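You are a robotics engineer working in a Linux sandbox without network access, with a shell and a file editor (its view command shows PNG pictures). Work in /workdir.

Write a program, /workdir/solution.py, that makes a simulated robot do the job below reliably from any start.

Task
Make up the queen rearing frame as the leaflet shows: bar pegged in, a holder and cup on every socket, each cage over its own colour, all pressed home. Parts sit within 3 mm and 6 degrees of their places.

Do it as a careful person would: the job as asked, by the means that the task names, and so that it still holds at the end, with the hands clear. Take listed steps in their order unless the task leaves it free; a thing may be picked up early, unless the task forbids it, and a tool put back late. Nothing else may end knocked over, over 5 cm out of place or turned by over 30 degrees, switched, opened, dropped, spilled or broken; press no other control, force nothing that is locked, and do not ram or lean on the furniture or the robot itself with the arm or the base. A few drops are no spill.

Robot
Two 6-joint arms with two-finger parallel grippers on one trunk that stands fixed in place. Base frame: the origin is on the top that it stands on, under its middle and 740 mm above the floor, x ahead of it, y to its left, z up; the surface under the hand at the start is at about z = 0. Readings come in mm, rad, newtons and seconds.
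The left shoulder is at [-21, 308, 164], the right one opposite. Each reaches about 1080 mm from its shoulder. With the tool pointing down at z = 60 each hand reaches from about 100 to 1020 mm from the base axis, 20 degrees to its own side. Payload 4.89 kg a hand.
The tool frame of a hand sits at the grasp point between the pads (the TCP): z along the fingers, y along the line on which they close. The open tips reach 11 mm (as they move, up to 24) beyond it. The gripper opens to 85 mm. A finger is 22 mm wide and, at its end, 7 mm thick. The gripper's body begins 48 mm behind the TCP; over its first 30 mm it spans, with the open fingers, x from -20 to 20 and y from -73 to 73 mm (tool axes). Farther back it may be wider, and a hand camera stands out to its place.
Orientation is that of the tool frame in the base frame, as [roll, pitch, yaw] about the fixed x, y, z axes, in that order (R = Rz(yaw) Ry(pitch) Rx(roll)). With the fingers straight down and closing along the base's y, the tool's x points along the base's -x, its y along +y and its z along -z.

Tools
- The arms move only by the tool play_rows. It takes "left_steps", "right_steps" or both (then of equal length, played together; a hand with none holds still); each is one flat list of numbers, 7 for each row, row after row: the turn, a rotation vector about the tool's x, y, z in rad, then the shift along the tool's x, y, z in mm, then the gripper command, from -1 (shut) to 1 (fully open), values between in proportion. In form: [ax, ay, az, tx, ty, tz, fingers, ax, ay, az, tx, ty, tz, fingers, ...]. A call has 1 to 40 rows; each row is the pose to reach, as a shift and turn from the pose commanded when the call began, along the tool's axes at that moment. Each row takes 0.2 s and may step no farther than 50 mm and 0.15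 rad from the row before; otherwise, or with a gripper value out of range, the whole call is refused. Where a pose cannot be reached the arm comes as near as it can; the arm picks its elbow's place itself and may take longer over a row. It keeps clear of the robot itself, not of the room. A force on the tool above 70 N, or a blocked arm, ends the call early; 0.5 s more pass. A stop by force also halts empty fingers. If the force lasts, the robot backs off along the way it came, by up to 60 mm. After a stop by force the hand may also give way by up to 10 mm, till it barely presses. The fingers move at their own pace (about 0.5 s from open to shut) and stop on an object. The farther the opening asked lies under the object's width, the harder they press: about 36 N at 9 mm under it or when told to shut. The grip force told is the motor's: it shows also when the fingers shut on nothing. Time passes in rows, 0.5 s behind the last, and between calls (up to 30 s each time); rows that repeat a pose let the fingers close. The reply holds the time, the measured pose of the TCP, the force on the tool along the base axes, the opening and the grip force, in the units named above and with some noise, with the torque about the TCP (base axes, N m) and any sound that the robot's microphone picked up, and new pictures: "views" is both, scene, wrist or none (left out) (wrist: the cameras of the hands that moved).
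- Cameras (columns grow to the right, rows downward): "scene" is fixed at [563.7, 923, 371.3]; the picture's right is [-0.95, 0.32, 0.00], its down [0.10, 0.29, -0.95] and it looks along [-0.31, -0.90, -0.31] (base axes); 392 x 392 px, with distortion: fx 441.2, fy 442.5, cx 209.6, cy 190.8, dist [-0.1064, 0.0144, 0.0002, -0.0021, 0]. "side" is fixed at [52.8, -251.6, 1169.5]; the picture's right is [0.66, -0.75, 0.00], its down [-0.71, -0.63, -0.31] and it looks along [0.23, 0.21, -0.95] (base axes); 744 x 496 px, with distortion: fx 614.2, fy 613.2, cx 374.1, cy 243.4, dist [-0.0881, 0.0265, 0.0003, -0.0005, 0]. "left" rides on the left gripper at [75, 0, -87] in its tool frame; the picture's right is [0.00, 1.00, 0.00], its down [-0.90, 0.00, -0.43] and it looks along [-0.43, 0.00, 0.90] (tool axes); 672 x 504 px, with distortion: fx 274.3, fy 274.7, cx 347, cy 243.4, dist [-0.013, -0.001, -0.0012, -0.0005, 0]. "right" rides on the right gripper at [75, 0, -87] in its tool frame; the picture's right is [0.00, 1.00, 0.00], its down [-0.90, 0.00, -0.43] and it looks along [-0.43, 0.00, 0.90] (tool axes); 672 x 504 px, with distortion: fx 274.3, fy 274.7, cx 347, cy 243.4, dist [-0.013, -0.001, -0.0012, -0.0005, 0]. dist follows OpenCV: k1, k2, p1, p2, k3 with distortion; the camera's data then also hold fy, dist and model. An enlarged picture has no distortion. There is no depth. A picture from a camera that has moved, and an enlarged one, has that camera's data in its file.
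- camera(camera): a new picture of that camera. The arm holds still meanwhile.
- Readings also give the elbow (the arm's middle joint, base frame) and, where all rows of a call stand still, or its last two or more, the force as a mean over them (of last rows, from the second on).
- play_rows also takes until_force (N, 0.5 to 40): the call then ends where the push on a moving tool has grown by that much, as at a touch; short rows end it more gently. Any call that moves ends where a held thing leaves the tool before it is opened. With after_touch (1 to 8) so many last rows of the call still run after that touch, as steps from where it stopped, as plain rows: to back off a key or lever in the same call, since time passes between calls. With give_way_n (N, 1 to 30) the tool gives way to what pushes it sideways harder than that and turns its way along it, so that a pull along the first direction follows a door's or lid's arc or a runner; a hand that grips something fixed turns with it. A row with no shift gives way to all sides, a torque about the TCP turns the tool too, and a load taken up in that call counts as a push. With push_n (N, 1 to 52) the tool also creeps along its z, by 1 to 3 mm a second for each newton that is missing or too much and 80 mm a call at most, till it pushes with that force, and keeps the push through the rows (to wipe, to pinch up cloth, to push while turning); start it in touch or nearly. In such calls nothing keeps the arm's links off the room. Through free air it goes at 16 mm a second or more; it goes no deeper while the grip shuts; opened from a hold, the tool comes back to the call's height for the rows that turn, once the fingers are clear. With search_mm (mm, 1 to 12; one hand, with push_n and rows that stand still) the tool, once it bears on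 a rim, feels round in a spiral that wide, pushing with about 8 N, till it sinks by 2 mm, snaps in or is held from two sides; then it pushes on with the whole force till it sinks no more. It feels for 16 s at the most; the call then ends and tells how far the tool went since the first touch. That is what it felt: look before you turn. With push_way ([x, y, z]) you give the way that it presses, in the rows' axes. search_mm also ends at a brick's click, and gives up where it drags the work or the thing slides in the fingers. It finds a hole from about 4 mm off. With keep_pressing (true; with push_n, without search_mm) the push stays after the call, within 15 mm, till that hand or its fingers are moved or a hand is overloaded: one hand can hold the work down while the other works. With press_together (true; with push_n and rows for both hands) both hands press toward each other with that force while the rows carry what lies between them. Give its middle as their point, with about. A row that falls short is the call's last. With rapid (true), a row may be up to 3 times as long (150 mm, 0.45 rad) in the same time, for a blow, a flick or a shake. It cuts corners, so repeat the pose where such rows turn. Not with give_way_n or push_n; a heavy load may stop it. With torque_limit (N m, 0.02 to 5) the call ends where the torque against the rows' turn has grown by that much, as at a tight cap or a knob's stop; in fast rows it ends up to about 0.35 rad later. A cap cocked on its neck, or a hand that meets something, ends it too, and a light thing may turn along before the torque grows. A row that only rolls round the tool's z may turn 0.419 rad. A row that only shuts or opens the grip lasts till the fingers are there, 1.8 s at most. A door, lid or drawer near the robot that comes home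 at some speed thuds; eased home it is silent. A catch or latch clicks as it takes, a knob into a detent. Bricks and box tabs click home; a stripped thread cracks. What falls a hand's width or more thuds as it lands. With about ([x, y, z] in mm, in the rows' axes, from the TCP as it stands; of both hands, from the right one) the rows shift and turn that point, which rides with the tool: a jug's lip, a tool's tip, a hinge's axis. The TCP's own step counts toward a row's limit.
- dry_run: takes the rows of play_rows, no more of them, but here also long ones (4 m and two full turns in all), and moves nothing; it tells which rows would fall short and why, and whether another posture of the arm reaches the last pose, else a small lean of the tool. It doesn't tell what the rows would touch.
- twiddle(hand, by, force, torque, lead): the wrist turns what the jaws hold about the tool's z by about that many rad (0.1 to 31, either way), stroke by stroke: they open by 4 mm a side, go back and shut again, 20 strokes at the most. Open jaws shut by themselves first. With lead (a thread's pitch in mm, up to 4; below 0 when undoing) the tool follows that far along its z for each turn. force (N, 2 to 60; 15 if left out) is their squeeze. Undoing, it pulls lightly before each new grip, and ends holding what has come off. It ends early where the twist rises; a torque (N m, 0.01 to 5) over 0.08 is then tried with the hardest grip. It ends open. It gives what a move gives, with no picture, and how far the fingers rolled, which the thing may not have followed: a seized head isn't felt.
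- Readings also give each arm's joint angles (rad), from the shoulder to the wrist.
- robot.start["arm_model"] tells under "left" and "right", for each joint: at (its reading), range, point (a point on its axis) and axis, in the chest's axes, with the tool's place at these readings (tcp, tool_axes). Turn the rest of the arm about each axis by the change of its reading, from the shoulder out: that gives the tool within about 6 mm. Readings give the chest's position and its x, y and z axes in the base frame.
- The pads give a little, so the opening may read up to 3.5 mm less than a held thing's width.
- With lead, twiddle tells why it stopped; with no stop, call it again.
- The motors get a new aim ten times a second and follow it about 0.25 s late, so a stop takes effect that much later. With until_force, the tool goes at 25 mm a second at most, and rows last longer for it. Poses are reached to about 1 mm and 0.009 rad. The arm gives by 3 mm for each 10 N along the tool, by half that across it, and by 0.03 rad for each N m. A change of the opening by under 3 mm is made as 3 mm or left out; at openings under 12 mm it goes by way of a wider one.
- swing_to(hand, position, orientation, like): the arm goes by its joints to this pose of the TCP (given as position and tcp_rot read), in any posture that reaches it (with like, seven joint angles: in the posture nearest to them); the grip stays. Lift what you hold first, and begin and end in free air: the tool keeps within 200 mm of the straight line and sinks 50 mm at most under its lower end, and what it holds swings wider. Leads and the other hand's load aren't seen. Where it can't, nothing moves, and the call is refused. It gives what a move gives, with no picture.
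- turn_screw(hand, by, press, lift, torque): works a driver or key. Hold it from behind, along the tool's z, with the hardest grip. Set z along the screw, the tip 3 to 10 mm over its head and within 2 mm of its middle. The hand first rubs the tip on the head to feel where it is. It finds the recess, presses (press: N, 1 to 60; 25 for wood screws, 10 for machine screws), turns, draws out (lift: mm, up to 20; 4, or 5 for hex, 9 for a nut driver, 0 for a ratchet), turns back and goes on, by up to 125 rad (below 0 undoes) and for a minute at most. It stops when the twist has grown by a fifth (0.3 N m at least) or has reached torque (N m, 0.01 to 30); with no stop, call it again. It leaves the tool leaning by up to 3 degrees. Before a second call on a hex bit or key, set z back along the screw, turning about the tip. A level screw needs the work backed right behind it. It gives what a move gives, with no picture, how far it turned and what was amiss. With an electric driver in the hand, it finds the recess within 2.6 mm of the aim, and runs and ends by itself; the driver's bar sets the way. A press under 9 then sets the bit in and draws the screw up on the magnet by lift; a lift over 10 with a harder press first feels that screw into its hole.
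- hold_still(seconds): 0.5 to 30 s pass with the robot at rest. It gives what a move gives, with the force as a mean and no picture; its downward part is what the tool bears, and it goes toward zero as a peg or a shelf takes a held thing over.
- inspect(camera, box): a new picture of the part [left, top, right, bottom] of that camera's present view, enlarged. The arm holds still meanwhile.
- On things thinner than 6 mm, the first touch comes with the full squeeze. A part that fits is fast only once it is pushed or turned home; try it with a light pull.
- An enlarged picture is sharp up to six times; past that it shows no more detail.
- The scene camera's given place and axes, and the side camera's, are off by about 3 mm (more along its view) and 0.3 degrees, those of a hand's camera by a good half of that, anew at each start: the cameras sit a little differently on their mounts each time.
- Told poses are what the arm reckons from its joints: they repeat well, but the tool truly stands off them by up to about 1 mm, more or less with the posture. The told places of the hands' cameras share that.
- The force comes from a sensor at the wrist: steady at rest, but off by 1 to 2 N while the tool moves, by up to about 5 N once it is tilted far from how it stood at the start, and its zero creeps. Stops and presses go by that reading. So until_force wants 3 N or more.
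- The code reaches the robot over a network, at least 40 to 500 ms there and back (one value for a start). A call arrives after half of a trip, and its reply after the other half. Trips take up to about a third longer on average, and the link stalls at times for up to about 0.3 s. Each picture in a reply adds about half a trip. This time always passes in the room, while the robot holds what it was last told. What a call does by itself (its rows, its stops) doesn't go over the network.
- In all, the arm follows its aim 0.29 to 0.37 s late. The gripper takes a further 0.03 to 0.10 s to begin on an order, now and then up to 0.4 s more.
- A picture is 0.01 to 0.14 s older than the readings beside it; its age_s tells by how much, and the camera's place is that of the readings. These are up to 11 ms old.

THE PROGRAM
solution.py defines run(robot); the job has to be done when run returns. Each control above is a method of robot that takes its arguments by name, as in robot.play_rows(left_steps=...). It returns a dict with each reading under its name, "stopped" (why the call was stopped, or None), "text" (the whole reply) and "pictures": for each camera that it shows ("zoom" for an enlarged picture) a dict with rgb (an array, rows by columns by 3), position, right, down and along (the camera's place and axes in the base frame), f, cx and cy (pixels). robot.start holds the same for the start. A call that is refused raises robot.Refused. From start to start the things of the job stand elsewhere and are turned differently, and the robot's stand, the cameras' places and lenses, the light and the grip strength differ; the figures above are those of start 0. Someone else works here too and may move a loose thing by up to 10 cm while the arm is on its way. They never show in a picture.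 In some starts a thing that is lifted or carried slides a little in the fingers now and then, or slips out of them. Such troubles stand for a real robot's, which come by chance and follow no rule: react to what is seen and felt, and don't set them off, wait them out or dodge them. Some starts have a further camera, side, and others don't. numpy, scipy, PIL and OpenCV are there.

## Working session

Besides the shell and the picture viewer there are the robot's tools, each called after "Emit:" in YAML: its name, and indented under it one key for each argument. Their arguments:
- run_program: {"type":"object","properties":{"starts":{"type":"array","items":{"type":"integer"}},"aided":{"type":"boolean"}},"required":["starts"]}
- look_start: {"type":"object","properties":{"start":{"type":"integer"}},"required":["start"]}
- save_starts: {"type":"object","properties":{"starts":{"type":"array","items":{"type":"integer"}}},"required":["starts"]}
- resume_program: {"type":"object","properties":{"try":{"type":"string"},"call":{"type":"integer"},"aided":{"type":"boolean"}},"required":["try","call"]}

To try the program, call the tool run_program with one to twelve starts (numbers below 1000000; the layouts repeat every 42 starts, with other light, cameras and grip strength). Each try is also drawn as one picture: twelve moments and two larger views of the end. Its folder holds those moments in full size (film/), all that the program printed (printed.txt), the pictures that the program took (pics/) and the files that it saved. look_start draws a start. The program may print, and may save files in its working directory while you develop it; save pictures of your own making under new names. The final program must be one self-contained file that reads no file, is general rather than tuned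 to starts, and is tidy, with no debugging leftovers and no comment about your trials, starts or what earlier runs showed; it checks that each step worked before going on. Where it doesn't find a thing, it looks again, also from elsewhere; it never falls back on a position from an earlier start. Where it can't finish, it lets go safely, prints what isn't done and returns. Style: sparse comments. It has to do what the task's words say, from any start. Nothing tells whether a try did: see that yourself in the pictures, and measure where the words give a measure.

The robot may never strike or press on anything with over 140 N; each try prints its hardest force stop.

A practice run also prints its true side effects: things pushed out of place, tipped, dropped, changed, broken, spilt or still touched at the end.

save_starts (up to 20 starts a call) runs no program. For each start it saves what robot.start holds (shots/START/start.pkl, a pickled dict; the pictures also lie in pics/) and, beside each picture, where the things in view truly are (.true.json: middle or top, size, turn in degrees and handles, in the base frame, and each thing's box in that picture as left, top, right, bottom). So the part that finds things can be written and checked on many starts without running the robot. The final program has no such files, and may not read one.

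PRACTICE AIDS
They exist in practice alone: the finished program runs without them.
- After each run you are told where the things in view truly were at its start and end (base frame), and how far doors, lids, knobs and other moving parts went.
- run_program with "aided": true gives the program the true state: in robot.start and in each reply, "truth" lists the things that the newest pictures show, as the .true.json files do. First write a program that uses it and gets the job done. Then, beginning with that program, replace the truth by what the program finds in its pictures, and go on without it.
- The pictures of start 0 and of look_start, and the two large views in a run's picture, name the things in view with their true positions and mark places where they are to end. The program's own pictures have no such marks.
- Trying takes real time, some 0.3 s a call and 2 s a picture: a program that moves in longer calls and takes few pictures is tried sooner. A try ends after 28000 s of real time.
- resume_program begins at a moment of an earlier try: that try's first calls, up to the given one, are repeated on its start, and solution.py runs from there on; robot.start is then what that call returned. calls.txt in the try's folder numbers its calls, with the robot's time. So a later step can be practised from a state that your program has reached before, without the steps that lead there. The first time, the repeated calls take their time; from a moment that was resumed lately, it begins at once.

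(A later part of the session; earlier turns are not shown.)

View /workdir/tmp/a.png

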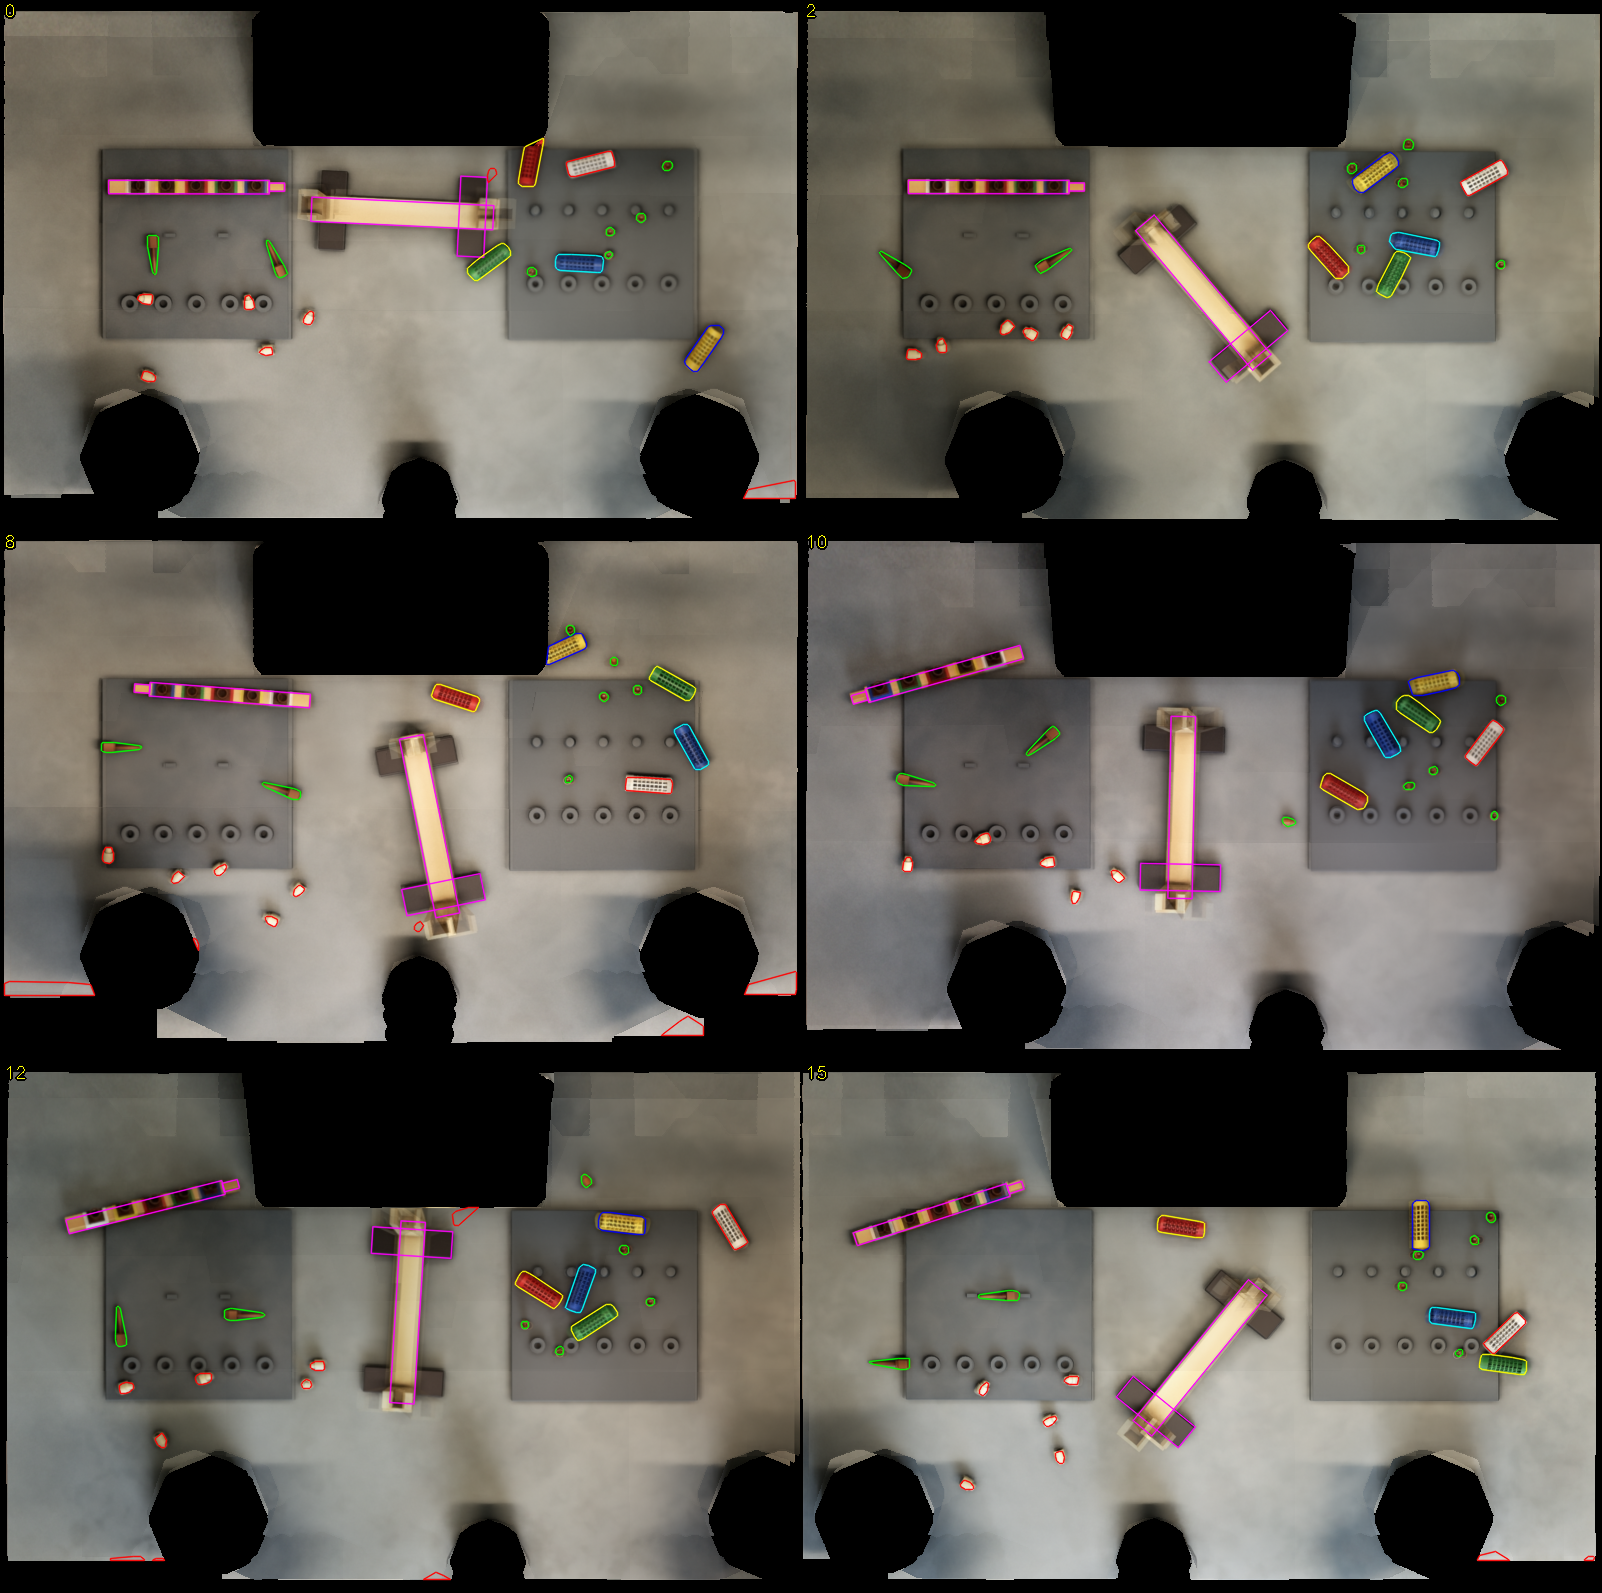

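```bash
cd /workdir; wc -l src/*.py dev/*.py; cat src/10_geometry.py src/20_shapes.py
```

```text
   91 src/10_geometry.py
  202 src/20_shapes.py
  135 src/30_vision.py
   94 src/35_chart.py
  147 src/40_kinematics.py
  177 src/45_scene.py
  164 src/50_hand.py
   60 dev/base0.py
   29 dev/e1.py
   23 dev/e2.py
   37 dev/e3.py
   24 dev/e4.py
   15 dev/e5.py
   15 dev/e6.py
   76 dev/ecommon.py
   56 dev/lib.py
   11 dev/mont.py
    9 dev/rec.py
   20 dev/rect.py
 1385 total
"""Makes up the queen rearing frame: bar, pegs, holders, cups and cages, in the leaflet's order.

Lengths are in mm and angles in rad. A pose is a 4 x 4 matrix in the base frame.
"""
import itertools

import cv2
import numpy as np
from scipy import ndimage, optimize
from scipy.spatial.transform import Rotation

X, Y, Z = np.eye(3)
norm = np.linalg.norm


def vec(*values):
    return np.array(values, float)


def unit(v):
    return v / max(norm(v), 1e-12)


def heading(angle):
    return vec(np.cos(angle), np.sin(angle), 0)


def bearing(v):
    return np.arctan2(v[1], v[0])


def wrap(angle):
    return (angle + np.pi) % (2 * np.pi) - np.pi


def between(a, b):
    return np.arccos(np.clip(unit(a) @ unit(b), -1, 1))


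def turn(rotvec):
    return cv2.Rodrigues(np.asarray(rotvec, float))[0]


def rotvec(matrix):
    return Rotation.from_matrix(matrix[:3, :3]).as_rotvec()


def pose(place=(0, 0, 0), axes=np.eye(3)):
    T = np.eye(4)
    T[:3, :3], T[:3, 3] = axes, place
    return T


def inverse(T):
    return pose(-T[:3, :3].T @ T[:3, 3], T[:3, :3].T)


def carry(T, points):
    return np.asarray(points, float) @ T[:3, :3].T + T[:3, 3]


def shifted(T, by):
    return pose(T[:3, 3] + by, T[:3, :3])


def turned(T, by, about):
    R = turn(by)
    return pose(about + R @ (T[:3, 3] - about), R @ T[:3, :3])


def axes_along(z, y_hint):
    z = unit(z)
    x = np.cross(y_hint, z)
    x = unit(x if norm(x) > 1e-6 else np.cross(np.roll(z, 1) * (1, -1, 2), z))
    return np.column_stack([x, np.cross(z, x), z])


def swing(a, b):
    """The least turn that takes direction a to direction b."""
    return unit(np.cross(a, b)) * between(a, b)


def blend(A, B, share):
    step = rotvec(B[:3, :3] @ A[:3, :3].T)
    return pose(A[:3, 3] + share * (B[:3, 3] - A[:3, 3]), turn(step * share) @ A[:3, :3])


def apart(A, B):
    return norm(A[:3, 3] - B[:3, 3]), norm(rotvec(A[:3, :3].T @ B[:3, :3]))


class Shape:
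    """A rigid thing in its own frame: the edges that a camera sees, and the convex pieces that hide them."""

    def __init__(self, pitch):
        self.pitch = pitch
        self.points, self.tangents = np.zeros((0, 3)), np.zeros((0, 3))
        self.cones, self.pieces, self.hulls, self.boxes, self.barrels = [], [], [], [], []

    def _add(self, points, tangents):
        self.points = np.vstack([self.points, points])
        self.tangents = np.vstack([self.tangents, np.broadcast_to(tangents, points.shape)])

    def line(self, a, b):
        a, b = vec(*a), vec(*b)
        n = max(2, int(norm(b - a) / self.pitch))
        self._add(a + np.outer((np.arange(n) + 0.7) / (n + 0.4), b - a), unit(b - a))

    def circle(self, centre, radius, u=X, v=Y, pitch=None):
        t = np.linspace(0, 2 * np.pi, max(16, int(7 * radius / (pitch or self.pitch))), endpoint=False)[:, None]
        self._add(vec(*centre) + radius * (np.cos(t) * u + np.sin(t) * v), np.cos(t) * v - np.sin(t) * u)

    def box(self, a, b, edges=False):
        low, high = np.minimum(a, b).astype(float), np.maximum(a, b).astype(float)
        corners = np.array(list(itertools.product(*zip(low, high))))
        self.boxes.append((low, high))
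        self.hulls.append(corners)
        self.pieces.append(np.column_stack([np.vstack([np.eye(3), -np.eye(3)]), np.r_[high, -low] - 0.1]))
        if edges:
            for p, q in itertools.combinations(corners, 2):
                if np.count_nonzero(p - q) == 1:
                    self.line(p, q)

    def lathe(self, profile, at=(0, 0), outlined=True):
        """A convex solid round z, from (z, radius) pairs."""
        t = np.linspace(0, 2 * np.pi, 16, endpoint=False)
        ring, at = np.column_stack([np.cos(t), np.sin(t), 0 * t]), vec(*at, 0)
        planes = [[0, 0, -1, -profile[0][0] - 0.05], [0, 0, 1, profile[-1][0] - 0.05]]
        for (z0, r0), (z1, r1) in zip(profile, profile[1:]):
            slope = (r1 - r0) / (z1 - z0)
            planes += list(np.column_stack([ring - slope * Z, ring @ at + 0.975 * r0 - 0.05 - slope * z0]))
            if outlined and z1 - z0 > 2.5:
                self.cones.append((at, z0, r0, z1, r1))
        self.pieces.append(np.array(planes))
        self.barrels.append((max(r for _, r in profile), profile[0][0], profile[-1][0], at[:2]))
        self.hulls.append(np.vstack([at + r * ring + z * Z for z, r in profile]))

    def hides(self, points, eye):
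        hidden = np.zeros(len(points), bool)
        for planes in self.pieces:
            room = planes[:, 3] - points @ planes[:, :3].T
            rate = (eye - points) @ planes[:, :3].T
            t = room / np.where(np.abs(rate) < 1e-9, 1e-9, rate)
            enter = np.where(rate <= -1e-9, t, 0).max(1).clip(0)
            hidden |= enter < np.where(rate > -1e-9, t, 1).min(1).clip(None, 1)
        return hidden

    def edges(self, eye):
        """The points of the creases and outlines that show from eye, and their tangents."""
        points, tangents = [self.points], [self.tangents]
        for at, z0, r0, z1, r1 in self.cones:
            d = eye - at
            reach = (r0 + (r1 - r0) * (d[2] - z0) / (z1 - z0)) / max(np.hypot(d[0], d[1]), 1e-6)
            if abs(reach) < 0.9:
                n = max(2, int((z1 - z0) / self.pitch))
                share = ((np.arange(n) + 0.5) / n)[:, None]
                for side in (-1, 1):
                    out = heading(bearing(d) + side * np.arccos(reach))
                    a, b = at + r0 * out + z0 * Z, at + r1 * out + z1 * Z
                    points.append(a + share * (b - a))
                    tangents.append(np.tile(unit(b - a), (n, 1)))
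        points, tangents = np.vstack(points), np.vstack(tangents)
        seen = ~self.hides(points, eye)
        return points[seen], tangents[seen]


# The frame's x runs to its narrow slot and the pegs enter from -y. The bar's x runs to its tongue.
# A small part's origin is the end that goes in first, and its z points back from there.
COLOURS = ("blue", "green", "red", "yellow", "white")
SOCKETS = (88.0, 44.0, 0.0, -44.0, -88.0)
POST_IN, POST_OUT, FRAME_END, FRAME_HALF, POST_TOP = 112.3, 132.4, 136.5, 18.2, 82.0
SLOT_FLOOR, RAIL_TOP, HOLE_X, HOLE_Z = 50.0, 28.0, 122.3, 66.2
SOCKET_TOP = 22.0

# The bench is the table with its two mats and the leaflet. Its origin lies midway between the mats.
TABLE = (-426, -600), (365, 600)
MATS, MAT_HALF, MAT_TOP = (305, -305), (145, 140), 8.0
FIXTURES = [(x, y + step, radius, top) for step in range(-100, 101, 50)
            for x, y, radius, top in ((-90, 305, 12.5, 14), (-60, -305, 12, 14), (50, -305, 7.2, 18))]
PEG_RESTS = (265, 345)
LEAFLET = pose((160, 0, 2), turn(-np.pi / 3 * Y))


def make_bench(mats):
    s = Shape(5.0)
    for y in mats:
        s.box((-MAT_HALF[0], y - MAT_HALF[1], 0), (MAT_HALF[0], y + MAT_HALF[1], MAT_TOP), edges=True)
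    for x, y, radius, top in FIXTURES:
        s.circle((x, y, top), radius, pitch=1.5)
    return s


def make_leaflet():
    s = Shape(5.0)
    s.box((-2, -212, -8), (308, 212, 1))
    return s


def make_frame():
    s = Shape(2.0)
    s.box((-FRAME_END, -FRAME_HALF, 8), (FRAME_END, FRAME_HALF, RAIL_TOP))
    for end, slot in ((1, 6.4), (-1, 10.4)):
        inner, outer, wall = end * POST_IN, end * POST_OUT, end * FRAME_END
        s.box((end * 85, -60, 0), (end * 125, 60, 8))
        s.box((inner, -FRAME_HALF, RAIL_TOP), (outer, FRAME_HALF, SLOT_FLOOR))
        s.box((outer, -FRAME_HALF, RAIL_TOP), (wall, FRAME_HALF, 78))
        s.line((wall, -FRAME_HALF, 78), (wall, FRAME_HALF, 78))
        for side in (1, -1):
            y = side * FRAME_HALF
            s.box((inner, side * slot, SLOT_FLOOR), (outer, y, POST_TOP))
            s.line((inner, y, POST_TOP), (outer, y, POST_TOP))
            s.line((inner, y, RAIL_TOP), (inner, y, POST_TOP))
            s.line((wall, y, 10), (wall, y, 78))
            s.line((outer, y, 78), (wall, y, 78))
            s.line((0, y, RAIL_TOP), (inner, y, RAIL_TOP))
            s.line((0, y, 8), (wall, y, 8))
            s.circle((end * HOLE_X, y, HOLE_Z), 3.6, X, Z)
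            for x in (inner, outer):
                s.line((x, side * (slot + 3), POST_TOP), (x, y, POST_TOP))
    return s


def make_bar():
    s = Shape(1.6)
    s.box((-132, -10, 0), (109, 10, 12))
    s.box((109, -6, 0), (132, 6, 12))
    for z in (0, 12):
        s.line((-132, -10, z), (-132, 10, z))
        s.line((132, -6, z), (132, 6, z))
        for side in (1, -1):
            s.line((109, 6 * side, z), (132, 6 * side, z))
            s.line((109, 6 * side, z), (109, 10 * side, z))
            s.line((-132, 10 * side, z), (-106, 10 * side, z))
    for side in (1, -1):
        s.line((-105, 10 * side, 0), (109, 10 * side, 0))
    for x in SOCKETS:
        s.box((x - 12, -10, 12), (x + 12, 10, 15))
        s.lathe([(15, 8.1), (SOCKET_TOP, 8.1)], (x, 0), outlined=False)
        s.circle((x, 0, SOCKET_TOP), 8.1)
        s.circle((x, 0, SOCKET_TOP), 6.2)
        for side in (1, -1):
            s.line((x + 17 * side, -10, 12), (x + 17 * side, 10, 12))
            s.line((x + 12 * side, -10, 15), (x + 12 * side, 10, 15))
            s.line((x - 12, 10 * side, 15), (x + 12, 10 * side, 15))
            s.line((x + 12 * side, 10, 12), (x + 22 * side, 10, 12))
            s.line((x + 12 * side, -10, 12), (x + 22 * side, -10, 12))
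            for y in (-10, 10):
                s.line((x + 17 * side, y, 0), (x + 17 * side, y, 12))
    return s


def make_peg():
    s = Shape(1.0)
    s.box((-6.9, -6.9, 41.1), (6.9, 6.9, 58.9), edges=True)
    s.lathe([(0, 1.5), (5, 3), (41, 3)])
    s.circle((0, 0, 0), 1.5)
    return s


def make_holder():
    s = Shape(0.8)
    s.lathe([(0, 3.6), (2, 4.9), (6.5, 4.9)])
    s.lathe([(6.5, 7.9), (19, 7.9), (21, 6.9)])
    for z, r in ((0, 3.6), (6.5, 7.9), (21, 6.9), (21, 5.2)):
        s.circle((0, 0, z), r)
    return s


def make_cup():
    s = Shape(0.7)
    s.lathe([(0, 3.0), (1.5, 4.0), (6, 4.0)])
    s.lathe([(6, 6.0), (17, 6.0)])
    for z, r in ((0, 3.0), (6, 6.0), (17, 6.0), (17, 4.7)):
        s.circle((0, 0, z), r)
    return s


def make_cage():
    s = Shape(1.2)
    s.lathe([(0, 11.8), (11, 11.8)])
    s.lathe([(11, 11.5), (60, 11.5)])
    s.lathe([(60, 11.8), (66.5, 11.8), (68, 10.6)])
    for z, r in ((0, 11.8), (0, 9.6), (68, 10.6)):
        s.circle((0, 0, z), r)
    for z in (11.4, 59.7):
        s.circle((0, 0, z), 11.8, pitch=0.6)
    return s


BENCH, STUDS, BOARD, FRAME, BAR = make_bench(MATS), make_bench(()), make_leaflet(), make_frame(), make_bar()
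SHAPES = {"frame": FRAME, "bar": BAR, "peg": make_peg(), "holder": make_holder(), "cup": make_cup(), "cage": make_cage()}
```

```bash
cd /workdir; cat src/30_vision.py src/35_chart.py src/40_kinematics.py
```

```text
class View:
    """One picture with its camera. tool is the hand's pose then, and mount corrects the camera's place on it."""

    def __init__(self, picture, tool=np.eye(4), mount=np.eye(4), blinds=(), robot=()):
        self.f, self.centre = picture["f"], vec(picture["cx"], picture["cy"])
        self.rgb, self.tool, self.blinds, self.robot = picture["rgb"], tool, list(blinds), robot
        if "dist" in picture:
            ideal = np.array([[self.f, 0, self.centre[0]], [0, self.f, self.centre[1]], [0, 0, 1]])
            lens = ideal.copy()
            lens[1, 1] = picture.get("fy", self.f)
            self.rgb = cv2.undistort(self.rgb, lens, np.array(picture["dist"], float), None, ideal)
        self.told = pose(picture["position"], axes_along(picture["along"], picture["down"]))
        self.size = vec(self.rgb.shape[1], self.rgb.shape[0])
        self.tones = cv2.GaussianBlur((self.rgb.astype("f4") / 255) ** 0.6, (0, 0), 0.9)
        self.remount(mount)

    def remount(self, mount):
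        self.camera = self.tool @ mount @ inverse(self.tool) @ self.told
        self.eye, self.axes = self.camera[:3, 3], self.camera[:3, :3]

    def project(self, points):
        local = (points - self.eye) @ self.axes
        depth = np.maximum(local[..., 2], 1.0)
        return self.centre + self.f * local[..., :2] / depth[..., None], depth

    def on_level(self, pixel, z):
        ray = self.axes @ vec(*(np.asarray(pixel) - self.centre) / self.f, 1)
        return self.eye + ray * (z - self.eye[2]) / ray[2]

    def shows(self, points, margin=3):
        pixels, depth = self.project(points)
        seen = (depth > 20) & (pixels > margin).all(1) & (pixels < self.size - 1 - margin).all(1)
        for shape, T in self.blinds:
            back = inverse(T)
            seen[seen] = ~shape.hides(carry(back, points[seen]), carry(back, self.eye))
        return seen

    def edges(self, shape, T):
        points, tangents = shape.edges(carry(inverse(T), self.eye))
        points, tangents = carry(T, points), tangents @ T[:3, :3].T
        seen = self.shows(points)
        points, tangents = points[seen], tangents[seen]
        pixels, depth = self.project(points)
        along = self.project(points + 0.1 * tangents)[0] - pixels
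        length = norm(along, axis=1)
        keep = length * depth > 0.025 * self.f
        along = along[keep] / length[keep, None]
        return points[keep], pixels[keep], along[:, ::-1] * (1, -1), depth[keep]

    def nearest_edges(self, pixels, normals, reach):
        """For each pixel, the way along its normal to the likeliest edge, and that edge's strength (0 to 1)."""
        steps = np.arange(-np.ceil(2 * reach) - 2, np.ceil(2 * reach) + 3)
        grid = pixels[:, None] + steps[:, None] * normals[:, None]
        profile = 0
        for aside in (-2, 0, 2):
            at = (grid + aside * normals[:, None, ::-1] * (1, -1)).astype("f4")
            profile = profile + cv2.remap(self.tones, at, None, cv2.INTER_LINEAR, borderMode=cv2.BORDER_REPLICATE)
        slope = norm(profile[:, 2:] - profile[:, :-2], axis=2) / 3
        left, middle, right = slope[:, :-2], slope[:, 1:-1], slope[:, 2:]
        offsets = steps[2:-2] + 0.5 * (left - right) / np.minimum(left - 2 * middle + right, -1e-6)
        strength = np.where((middle >= left) & (middle > right), middle ** 2 / (middle ** 2 + 0.05 ** 2), 0)
        best = np.arange(len(pixels)), (strength * np.exp(-0.5 * (steps[2:-2] / reach) ** 2)).argmax(1)
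        return np.where(strength[best] > 0, offsets[best], 0), strength[best]


def edge_terms(shape, T, view, reach):
    """Edge points, how a shift of each moves it across its edge (px per mm), the offsets (px) and their weights."""
    points, pixels, normals, depth = view.edges(shape, T)
    if not len(points):
        return points, points, np.zeros(0), np.zeros(0)
    offsets, strength = view.nearest_edges(pixels, normals, reach)
    inward = -((pixels - view.centre) * normals).sum(1)
    gains = np.column_stack([view.f * normals, inward]) @ view.axes.T / depth[:, None]
    return points, gains, offsets, strength / (1 + (offsets / (0.6 * reach)) ** 2) ** 2


def fit_edges(shape, T, views, slack, start=2.0, prior=None, pivot=None):
    """Moves pose T until the shape's edges lie on those of the pictures.

    slack holds the moves to allow, one per row: a shift and a turn about pivot, each as large as is likely.
    start is how far off the edges may be at first (mm). Gives the pose and the share of edges that were found.
    """
    prior = T if prior is None else prior
    pivot = shape.points.mean(0) if pivot is None else pivot
    to_moves = np.linalg.pinv(slack.T)
    for reach in np.r_[np.geomspace(start, min(start, 0.2), 7), 0.15, 0.15]:
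        centre = carry(T, pivot)
        gone = to_moves @ np.r_[centre - carry(prior, pivot), rotvec(T[:3, :3] @ prior[:3, :3].T)]
        H, g = np.eye(len(slack)), -gone
        for view in views:
            scale = view.f / norm(centre - view.eye)
            points, gains, offsets, weights = edge_terms(shape, T, view, max(1.5, reach * scale))
            J = np.hstack([gains, np.cross(points - centre, gains)]) @ slack.T
            weights = weights / max(2.0, 0.7 * reach * scale) ** 2
            H, g = H + J.T @ (weights[:, None] * J), g + J.T @ (weights * offsets)
        move = np.linalg.solve(H, g) @ slack
        T = shifted(turned(T, move[3:], centre), move[:3])
    return T, edge_share(shape, T, views)


def edge_share(shape, T, views):
    found = []
    for view in views:
        _, pixels, normals, depth = view.edges(shape, T)
        if len(pixels):
            offsets, strength = view.nearest_edges(pixels, normals, 2.0)
            found.append(strength * np.exp(-0.5 * (offsets / np.maximum(1.2, 0.17 * view.f / depth)) ** 2))
    return np.concatenate(found).mean() if sum(map(len, found)) > 25 else 0.0


def slack_of(shifts, turns):
    return np.array([np.r_[v, 0, 0, 0] for v in shifts] + [np.r_[0, 0, 0, v] for v in turns])


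def calibrate(shape, T, views, mount):
    """Finds a hand camera's true place on its hand, from pictures of a thing that stands level on the table."""
    stiffness = 1 / np.r_[20, 20, 0.7, 0.002, 0.002, 0.1, [2.0] * 3, [0.004] * 3] ** 2
    for reach in (1.5, 1.2, 1.0, 0.8, 0.6, 0.5, 0.4, 0.3, 0.3):
        gone = np.r_[0, 0, T[2, 3], swing(Z, T[:3, 2]), mount[:3, 3], rotvec(mount)]
        H, g = np.diag(stiffness), -stiffness * gone
        for view in views:
            scale = view.f / norm(T[:3, 3] - view.eye)
            points, gains, offsets, weights = edge_terms(shape, T, view, max(1.5, reach * scale))
            R, hand = view.tool[:3, :3], view.tool[:3, 3]
            J = np.hstack([gains, np.cross(points - T[:3, 3], gains), -gains @ R, -np.cross(points - hand, gains) @ R])
            weights = weights * 30 / max(weights.sum(), 30) / max(1.0, 0.7 * reach * scale) ** 2
            H, g = H + J.T @ (weights[:, None] * J), g + J.T @ (weights * offsets)
        move = np.linalg.solve(H, g)
        T = shifted(turned(T, move[3:6], T[:3, 3]), move[:3])
        mount = pose(move[6:9], turn(move[9:])) @ mount
        for view in views:
            view.remount(mount)
    return T, mount


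class Chart:
    """A level grid over the table, seen from above; rows run along x and columns along y."""

    def __init__(self, low, high, cell):
        self.low, self.cell = vec(*low), cell
        self.shape = tuple(((vec(*high) - self.low) / cell).astype(int) + 1)

    def place(self, index, z=0.0):
        return vec(*(self.low + self.cell * vec(*index)), z)

    def points(self, z):
        return np.dstack([self.low + self.cell * np.indices(self.shape).transpose(1, 2, 0), np.full(self.shape, z)])

    def warp(self, view, image, z):
        lens = np.array([[view.f, 0, view.centre[0]], [0, view.f, view.centre[1]], [0, 0, 1]])
        H = lens @ view.axes.T @ np.column_stack([self.cell * Y, self.cell * X, vec(*self.low, z) - view.eye])
        blur = 0.4 * self.cell * view.f / max(view.eye[2] - z, 50)
        image = cv2.GaussianBlur(image, (0, 0), blur) if blur > 0.6 else image
        warped = cv2.warpPerspective(image, H, self.shape[::-1], flags=cv2.INTER_LINEAR | cv2.WARP_INVERSE_MAP)
        warped[(self.points(z) - view.eye) @ view.axes[:, 2] < 20] = 0
        return warped

    def weight(self, view, mask, z):
        """How much a picture counts in each cell: most where it looks straight down, and nothing outside the mask."""
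        steep = (view.eye[2] - z) / norm(self.points(z) - view.eye, axis=2)
        return (steep ** 14 * (view.f / view.eye[2]) ** 2 * (self.warp(view, mask.astype("f4"), z) > 0.98)).astype("f4")

    def match(self, layers, marks, yaws, count=1):
        """The level poses at which marks (layer, weight, x, y) gather the highest score."""
        pad = int(max(np.hypot(x, y) for _, _, x, y in marks) / self.cell) + 1
        padded = {k: np.pad(cv2.GaussianBlur(layers[k], (0, 0), 1.0), pad) for k in {mark[0] for mark in marks}}
        found = []
        for yaw in yaws:
            R, score = turn(yaw * Z), np.zeros(self.shape, "f4")
            for layer, weight, x, y in marks:
                i, j = pad + np.rint(R[:2, :2] @ (x, y) / self.cell).astype(int)
                score += weight * padded[layer][i:i + self.shape[0], j:j + self.shape[1]]
            found.append((score.max(), pose(self.place(np.unravel_index(score.argmax(), self.shape)), R)))
        return [T for _, T in sorted(found, key=lambda f: -f[0])[:count]]


def outline(view, hulls, grow=0):
    """The pixels that these convex bodies cover."""
    mask = np.zeros(view.rgb.shape[:2], "u1")
    for hull in hulls:
        depth = (hull - view.eye) @ view.axes[:, 2] - 5
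        front, back = depth > 0, depth <= 0
        share = (depth[front, None] / (depth[front, None] - depth[back]))[..., None]
        cut = hull[front, None] + share * (hull[back] - hull[front, None])
        pixels = view.project(np.vstack([hull[front], cut.reshape(-1, 3)]))[0]
        if len(pixels) > 2:
            cv2.fillConvexPoly(mask, cv2.convexHull((pixels * 8).astype("i4")), 1, shift=3)
    return cv2.dilate(mask, np.ones((2 * grow + 1,) * 2)) > 0


def hulls_of(shape, T):
    return [carry(T, hull) for hull in shape.hulls]


def best_of(fits):
    return max(fits, key=lambda fit: fit[1])


def ramp(value, low, high):
    return np.clip((value - low) / (high - low), 0, 1)


def blended(layers, weights):
    return sum(layer * weight for layer, weight in zip(layers, weights)) / (sum(weights) + 1e-12)


def tints(rgb, seen, level, cell):
    """How well each cell matches each colour, judged against the grey of the table and the mats round it."""
    rgb = rgb.astype("f4") + 2
    ground = (rgb / level[..., None])[seen]
    for _ in range(2):
        grey = np.median(ground, 0)
        off = np.ptp(ground / grey, axis=1) / (ground / grey).max(1)
        ground = ground[off <= max(0.15, np.percentile(off, 30))]
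    hue, saturation, value = cv2.split(cv2.cvtColor((rgb / grey).astype("f4"), cv2.COLOR_RGB2HSV))
    hue = (hue + 60) % 360 - 60
    coarse = cv2.resize(np.where(seen, 100 * value / level, 100).clip(1, 255).astype("u1"), None, fx=cell / 4, fy=cell / 4)
    contrast = value * 100 / cv2.resize(cv2.medianBlur(coarse, 21), value.shape[::-1])

    def band(low, high, least):
        return ramp(hue, low - 3, low + 3) * ramp(-hue, -high - 3, 3 - high) * ramp(saturation, least - 0.06, least + 0.06)

    lit = ramp(value, 0.08, 0.2)
    pale = ramp(contrast, 1.15, 1.4) * ramp(-saturation, -0.6, -0.5)
    layers = {"blue": band(205, 255, 0.42) * lit, "green": band(80, 165, 0.33) * lit, "red": band(-25, 9, 0.42) * lit,
              "orange": band(8, 34, 0.36) * lit, "yellow": band(38, 68, 0.5) * lit, "white": pale,
              "cream": np.maximum(pale, band(27, 62, 0.22) * ramp(-saturation, -0.7, -0.6) * ramp(value, 0.4, 0.6)),
              "bright": np.log(contrast).clip(-0.5, 0.5)}
    return {name: layer * seen for name, layer in layers.items()}
DOWN = np.diag([-1.0, 1.0, -1.0])
MIRROR = np.diag([1.0, -1.0, 1.0, 1.0])
UPPER_ARM, FOREARM, WRIST_ASIDE, WRIST_AHEAD, WRIST_TO_TCP = 425.0, 392.2, 134.0, 100.0, 242.0
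JOINTS = [0, 1, 3, 4, 5, 6]


def tip_reach(width):
    return 24.0 - 57.15 + np.sqrt(57.15 ** 2 - (width / 2 - 5.3) ** 2)


def grid(xs, ys, zs, radius):
    return np.array([(*p, radius) for p in itertools.product(xs, ys, zs)], float)


def rod(a, b, radius, pitch=25.0):
    n = int(norm(np.subtract(b, a)) / pitch) + 2
    return np.column_stack([np.linspace(a, b, n), np.full(n, radius)])


def finger_balls(width):
    """Points on both fingers in the tool frame, each with the room that it needs."""
    y, tip = width / 2, tip_reach(width)
    across = np.linspace(-11, 11, 7)
    finger = np.vstack([
        grid(across, (y, y + 3.5, y + 7), (tip,), 0),
        grid(across[::2], (y, y + 7), tip - vec(3.5, 7, 11, 15, 20, 26, 32, 38), 0),
        grid((-7.5, 0, 7.5), (y + 13,), tip - vec(7, 13, 20, 28, 36), 0.5),
        grid((-9, 9), (y + 8, y + 17, y + 26), (tip - 48,), 9),
        *[rod((x, y + 26, tip - 50), (x, 57 + y / 7, -74 - y / 4), 10, 12) for x in (-8, 8)]])
    return np.vstack([finger, finger * (1, -1, 1, 1)])


BODY_BALLS = np.vstack([
    grid((0,), (-24, 0, 24), (-66, -86), 25),
    grid((-24, 24), (-14, 14), (-108,), 18), grid((0,), (-24, 24), (-108,), 22),
    rod((0, 0, -130), (0, 0, -255), 46),
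    grid((-47,), (-8, 8), (-91, -104, -118), 16),
    grid((80,), (-5, 5), (-103,), 26), rod((45, 0, -120), (65, 0, -110), 14, 10)])


def hand_shape(width):
    """What of a hand can hide things from its own camera."""
    s, y, tip = Shape(1.0), width / 2, tip_reach(width)
    s.box((-19, -44, -100), (19, 44, -45))
    for side in (1, -1):
        s.box((-11.5, side * (y - 0.2), tip - 39), (11.5, side * (y + 8), tip + 0.5))
        s.box((-9, side * y, tip - 39), (9, side * (y + 14), tip - 6))
        s.box((-17, side * (y + 1), tip - 56), (17, side * (y + 34), tip - 38))
        s.box((-20.5, side * min(y + 1, 4), -95), (20.5, side * 76, tip - 52))
    return s


class Limb:
    """An arm's geometry. The right arm is worked out as the left one's mirror image."""

    def __init__(self, model, chest):
        foot = vec(*model["point"][0]) + chest
        self.mirror = np.eye(4) if foot[1] > 0 else MIRROR
        self.shoulder = carry(self.mirror, foot)
        self.low, self.high = np.array(model["range"])[JOINTS].T

    def within_limits(self, q, margin=0.06):
        return bool((q > self.low + margin).all() and (q < self.high - margin).all())

    def _chain(self, q):
        ahead = heading(-q[0])
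        side, pitch = vec(-ahead[1], ahead[0], 0), q[1] + q[2] - q[3]
        elbow = self.shoulder + UPPER_ARM * (np.sin(q[1]) * ahead + np.cos(q[1]) * Z)
        wrist = elbow + FOREARM * (np.sin(q[1] + q[2]) * ahead + np.cos(q[1] + q[2]) * Z)
        return side, elbow, wrist, np.cos(pitch) * ahead - np.sin(pitch) * Z, pitch

    def tool(self, q):
        side, _, wrist, link, pitch = self._chain(q)
        R = turn(-q[0] * Z) @ turn(pitch * Y) @ turn((q[4] - np.pi / 2) * X) @ turn(q[5] * Z) @ DOWN
        return self.mirror @ pose(wrist - WRIST_ASIDE * side + WRIST_AHEAD * link + WRIST_TO_TCP * R[:, 2], R) @ self.mirror

    def joints(self, T):
        """The elbow-up posture for a tool pose, or None."""
        T = self.mirror @ T @ self.mirror
        d = T[:3, 3] - WRIST_TO_TCP * T[:3, 2] - self.shoulder
        out = np.hypot(d[0], d[1])
        if out < WRIST_ASIDE + 30:
            return None
        azimuth = bearing(d) + np.arcsin(WRIST_ASIDE / out)
        M = turn(-azimuth * Z) @ T[:3, :3] @ DOWN
        lean, pitch = np.arcsin(np.clip(-M[1, 2], -1, 1)), np.arctan2(M[0, 2], M[2, 2])
        r, z = np.sqrt(out ** 2 - WRIST_ASIDE ** 2) - WRIST_AHEAD * np.cos(pitch), d[2] + WRIST_AHEAD * np.sin(pitch)
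        bend = (r * r + z * z - UPPER_ARM ** 2 - FOREARM ** 2) / (2 * UPPER_ARM * FOREARM)
        if not -1 < bend < 0.96 or abs(lean) > 1.2 or r < 20:
            return None
        elbow = np.arccos(bend)
        lift = np.arctan2(r, z) - np.arctan2(FOREARM * np.sin(elbow), UPPER_ARM + FOREARM * np.cos(elbow))
        q = vec(-azimuth, lift, elbow, lift + elbow - pitch, lean + np.pi / 2, np.arctan2(M[1, 0], M[1, 1]))
        return q if self.within_limits(q) else None

    def balls(self, q):
        """Balls that cover the shoulder with the upper arm, the forearm, and the wrist."""
        side, elbow, wrist, link, _ = self._chain(q)
        hub, cross = self.shoulder, wrist - WRIST_ASIDE * side
        parts = ([rod(hub * (1, 1, 0), hub * (1, 1, 0.1), 77), rod(hub * (1, 1, 0.3), hub + 10 * Z, 63),
                  rod(hub, hub - 155 * side, 64), rod(hub - 138 * side, elbow - 138 * side, 52, 35),
                  rod(elbow - 155 * side, elbow, 64)],
                 [rod(elbow - 7 * side, wrist - 7 * side, 44, 35)],
                 [rod(wrist + 12 * side, cross, 46), rod(cross - 20 * link, cross + WRIST_AHEAD * link, 46)])
        return [np.vstack(p) @ self.mirror for p in parts]


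def placed(T, balls):
    return np.column_stack([carry(T, balls[:, :3]), balls[:, 3]])


def gap(a, b):
    return (norm(a[:, None, :3] - b[:, :3], axis=2) - a[:, 3:] - b[:, 3]).min()


class Obstacles:
    """Boxes and cylinders, each given as its pose, its half sizes and whether it is round about its z."""

    def __init__(self, solids):
        self.centres = np.array([T[:3, 3] for T, _, _ in solids])
        self.axes = np.array([T[:3, :3] for T, _, _ in solids])
        self.halves = np.array([half for _, half, _ in solids], float)
        self.round = np.array([is_round for _, _, is_round in solids])

    def distances(self, points, which):
        local = np.abs((points - self.centres[which, None]) @ self.axes[which])
        is_round, halves = self.round[which], self.halves[which, None]
        local[is_round, :, 0] = np.hypot(local[is_round, :, 0], local[is_round, :, 1])
        local -= halves
        local[is_round, :, 1] = -1e3
        return norm(local.clip(0), axis=2) + local.max(2).clip(None, 0)

    def room(self, balls, enough=30.0):
        middle = balls[:, :3].mean(0)
        span = (norm(balls[:, :3] - middle, axis=1) + balls[:, 3]).max()
        near = np.flatnonzero(self.distances(middle[None], np.arange(len(self.round)))[:, 0] < span + enough)
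        return min(enough, (self.distances(balls[:, :3], near) - balls[:, 3]).min()) if len(near) else enough


def block(T, low, high):
    return T @ pose(np.add(low, high) / 2), np.subtract(high, low) / 2, False


def drum(T, radius, z0, z1, at=(0, 0)):
    return T @ pose((*at, (z0 + z1) / 2)), vec(radius, radius, (z1 - z0) / 2), True
```

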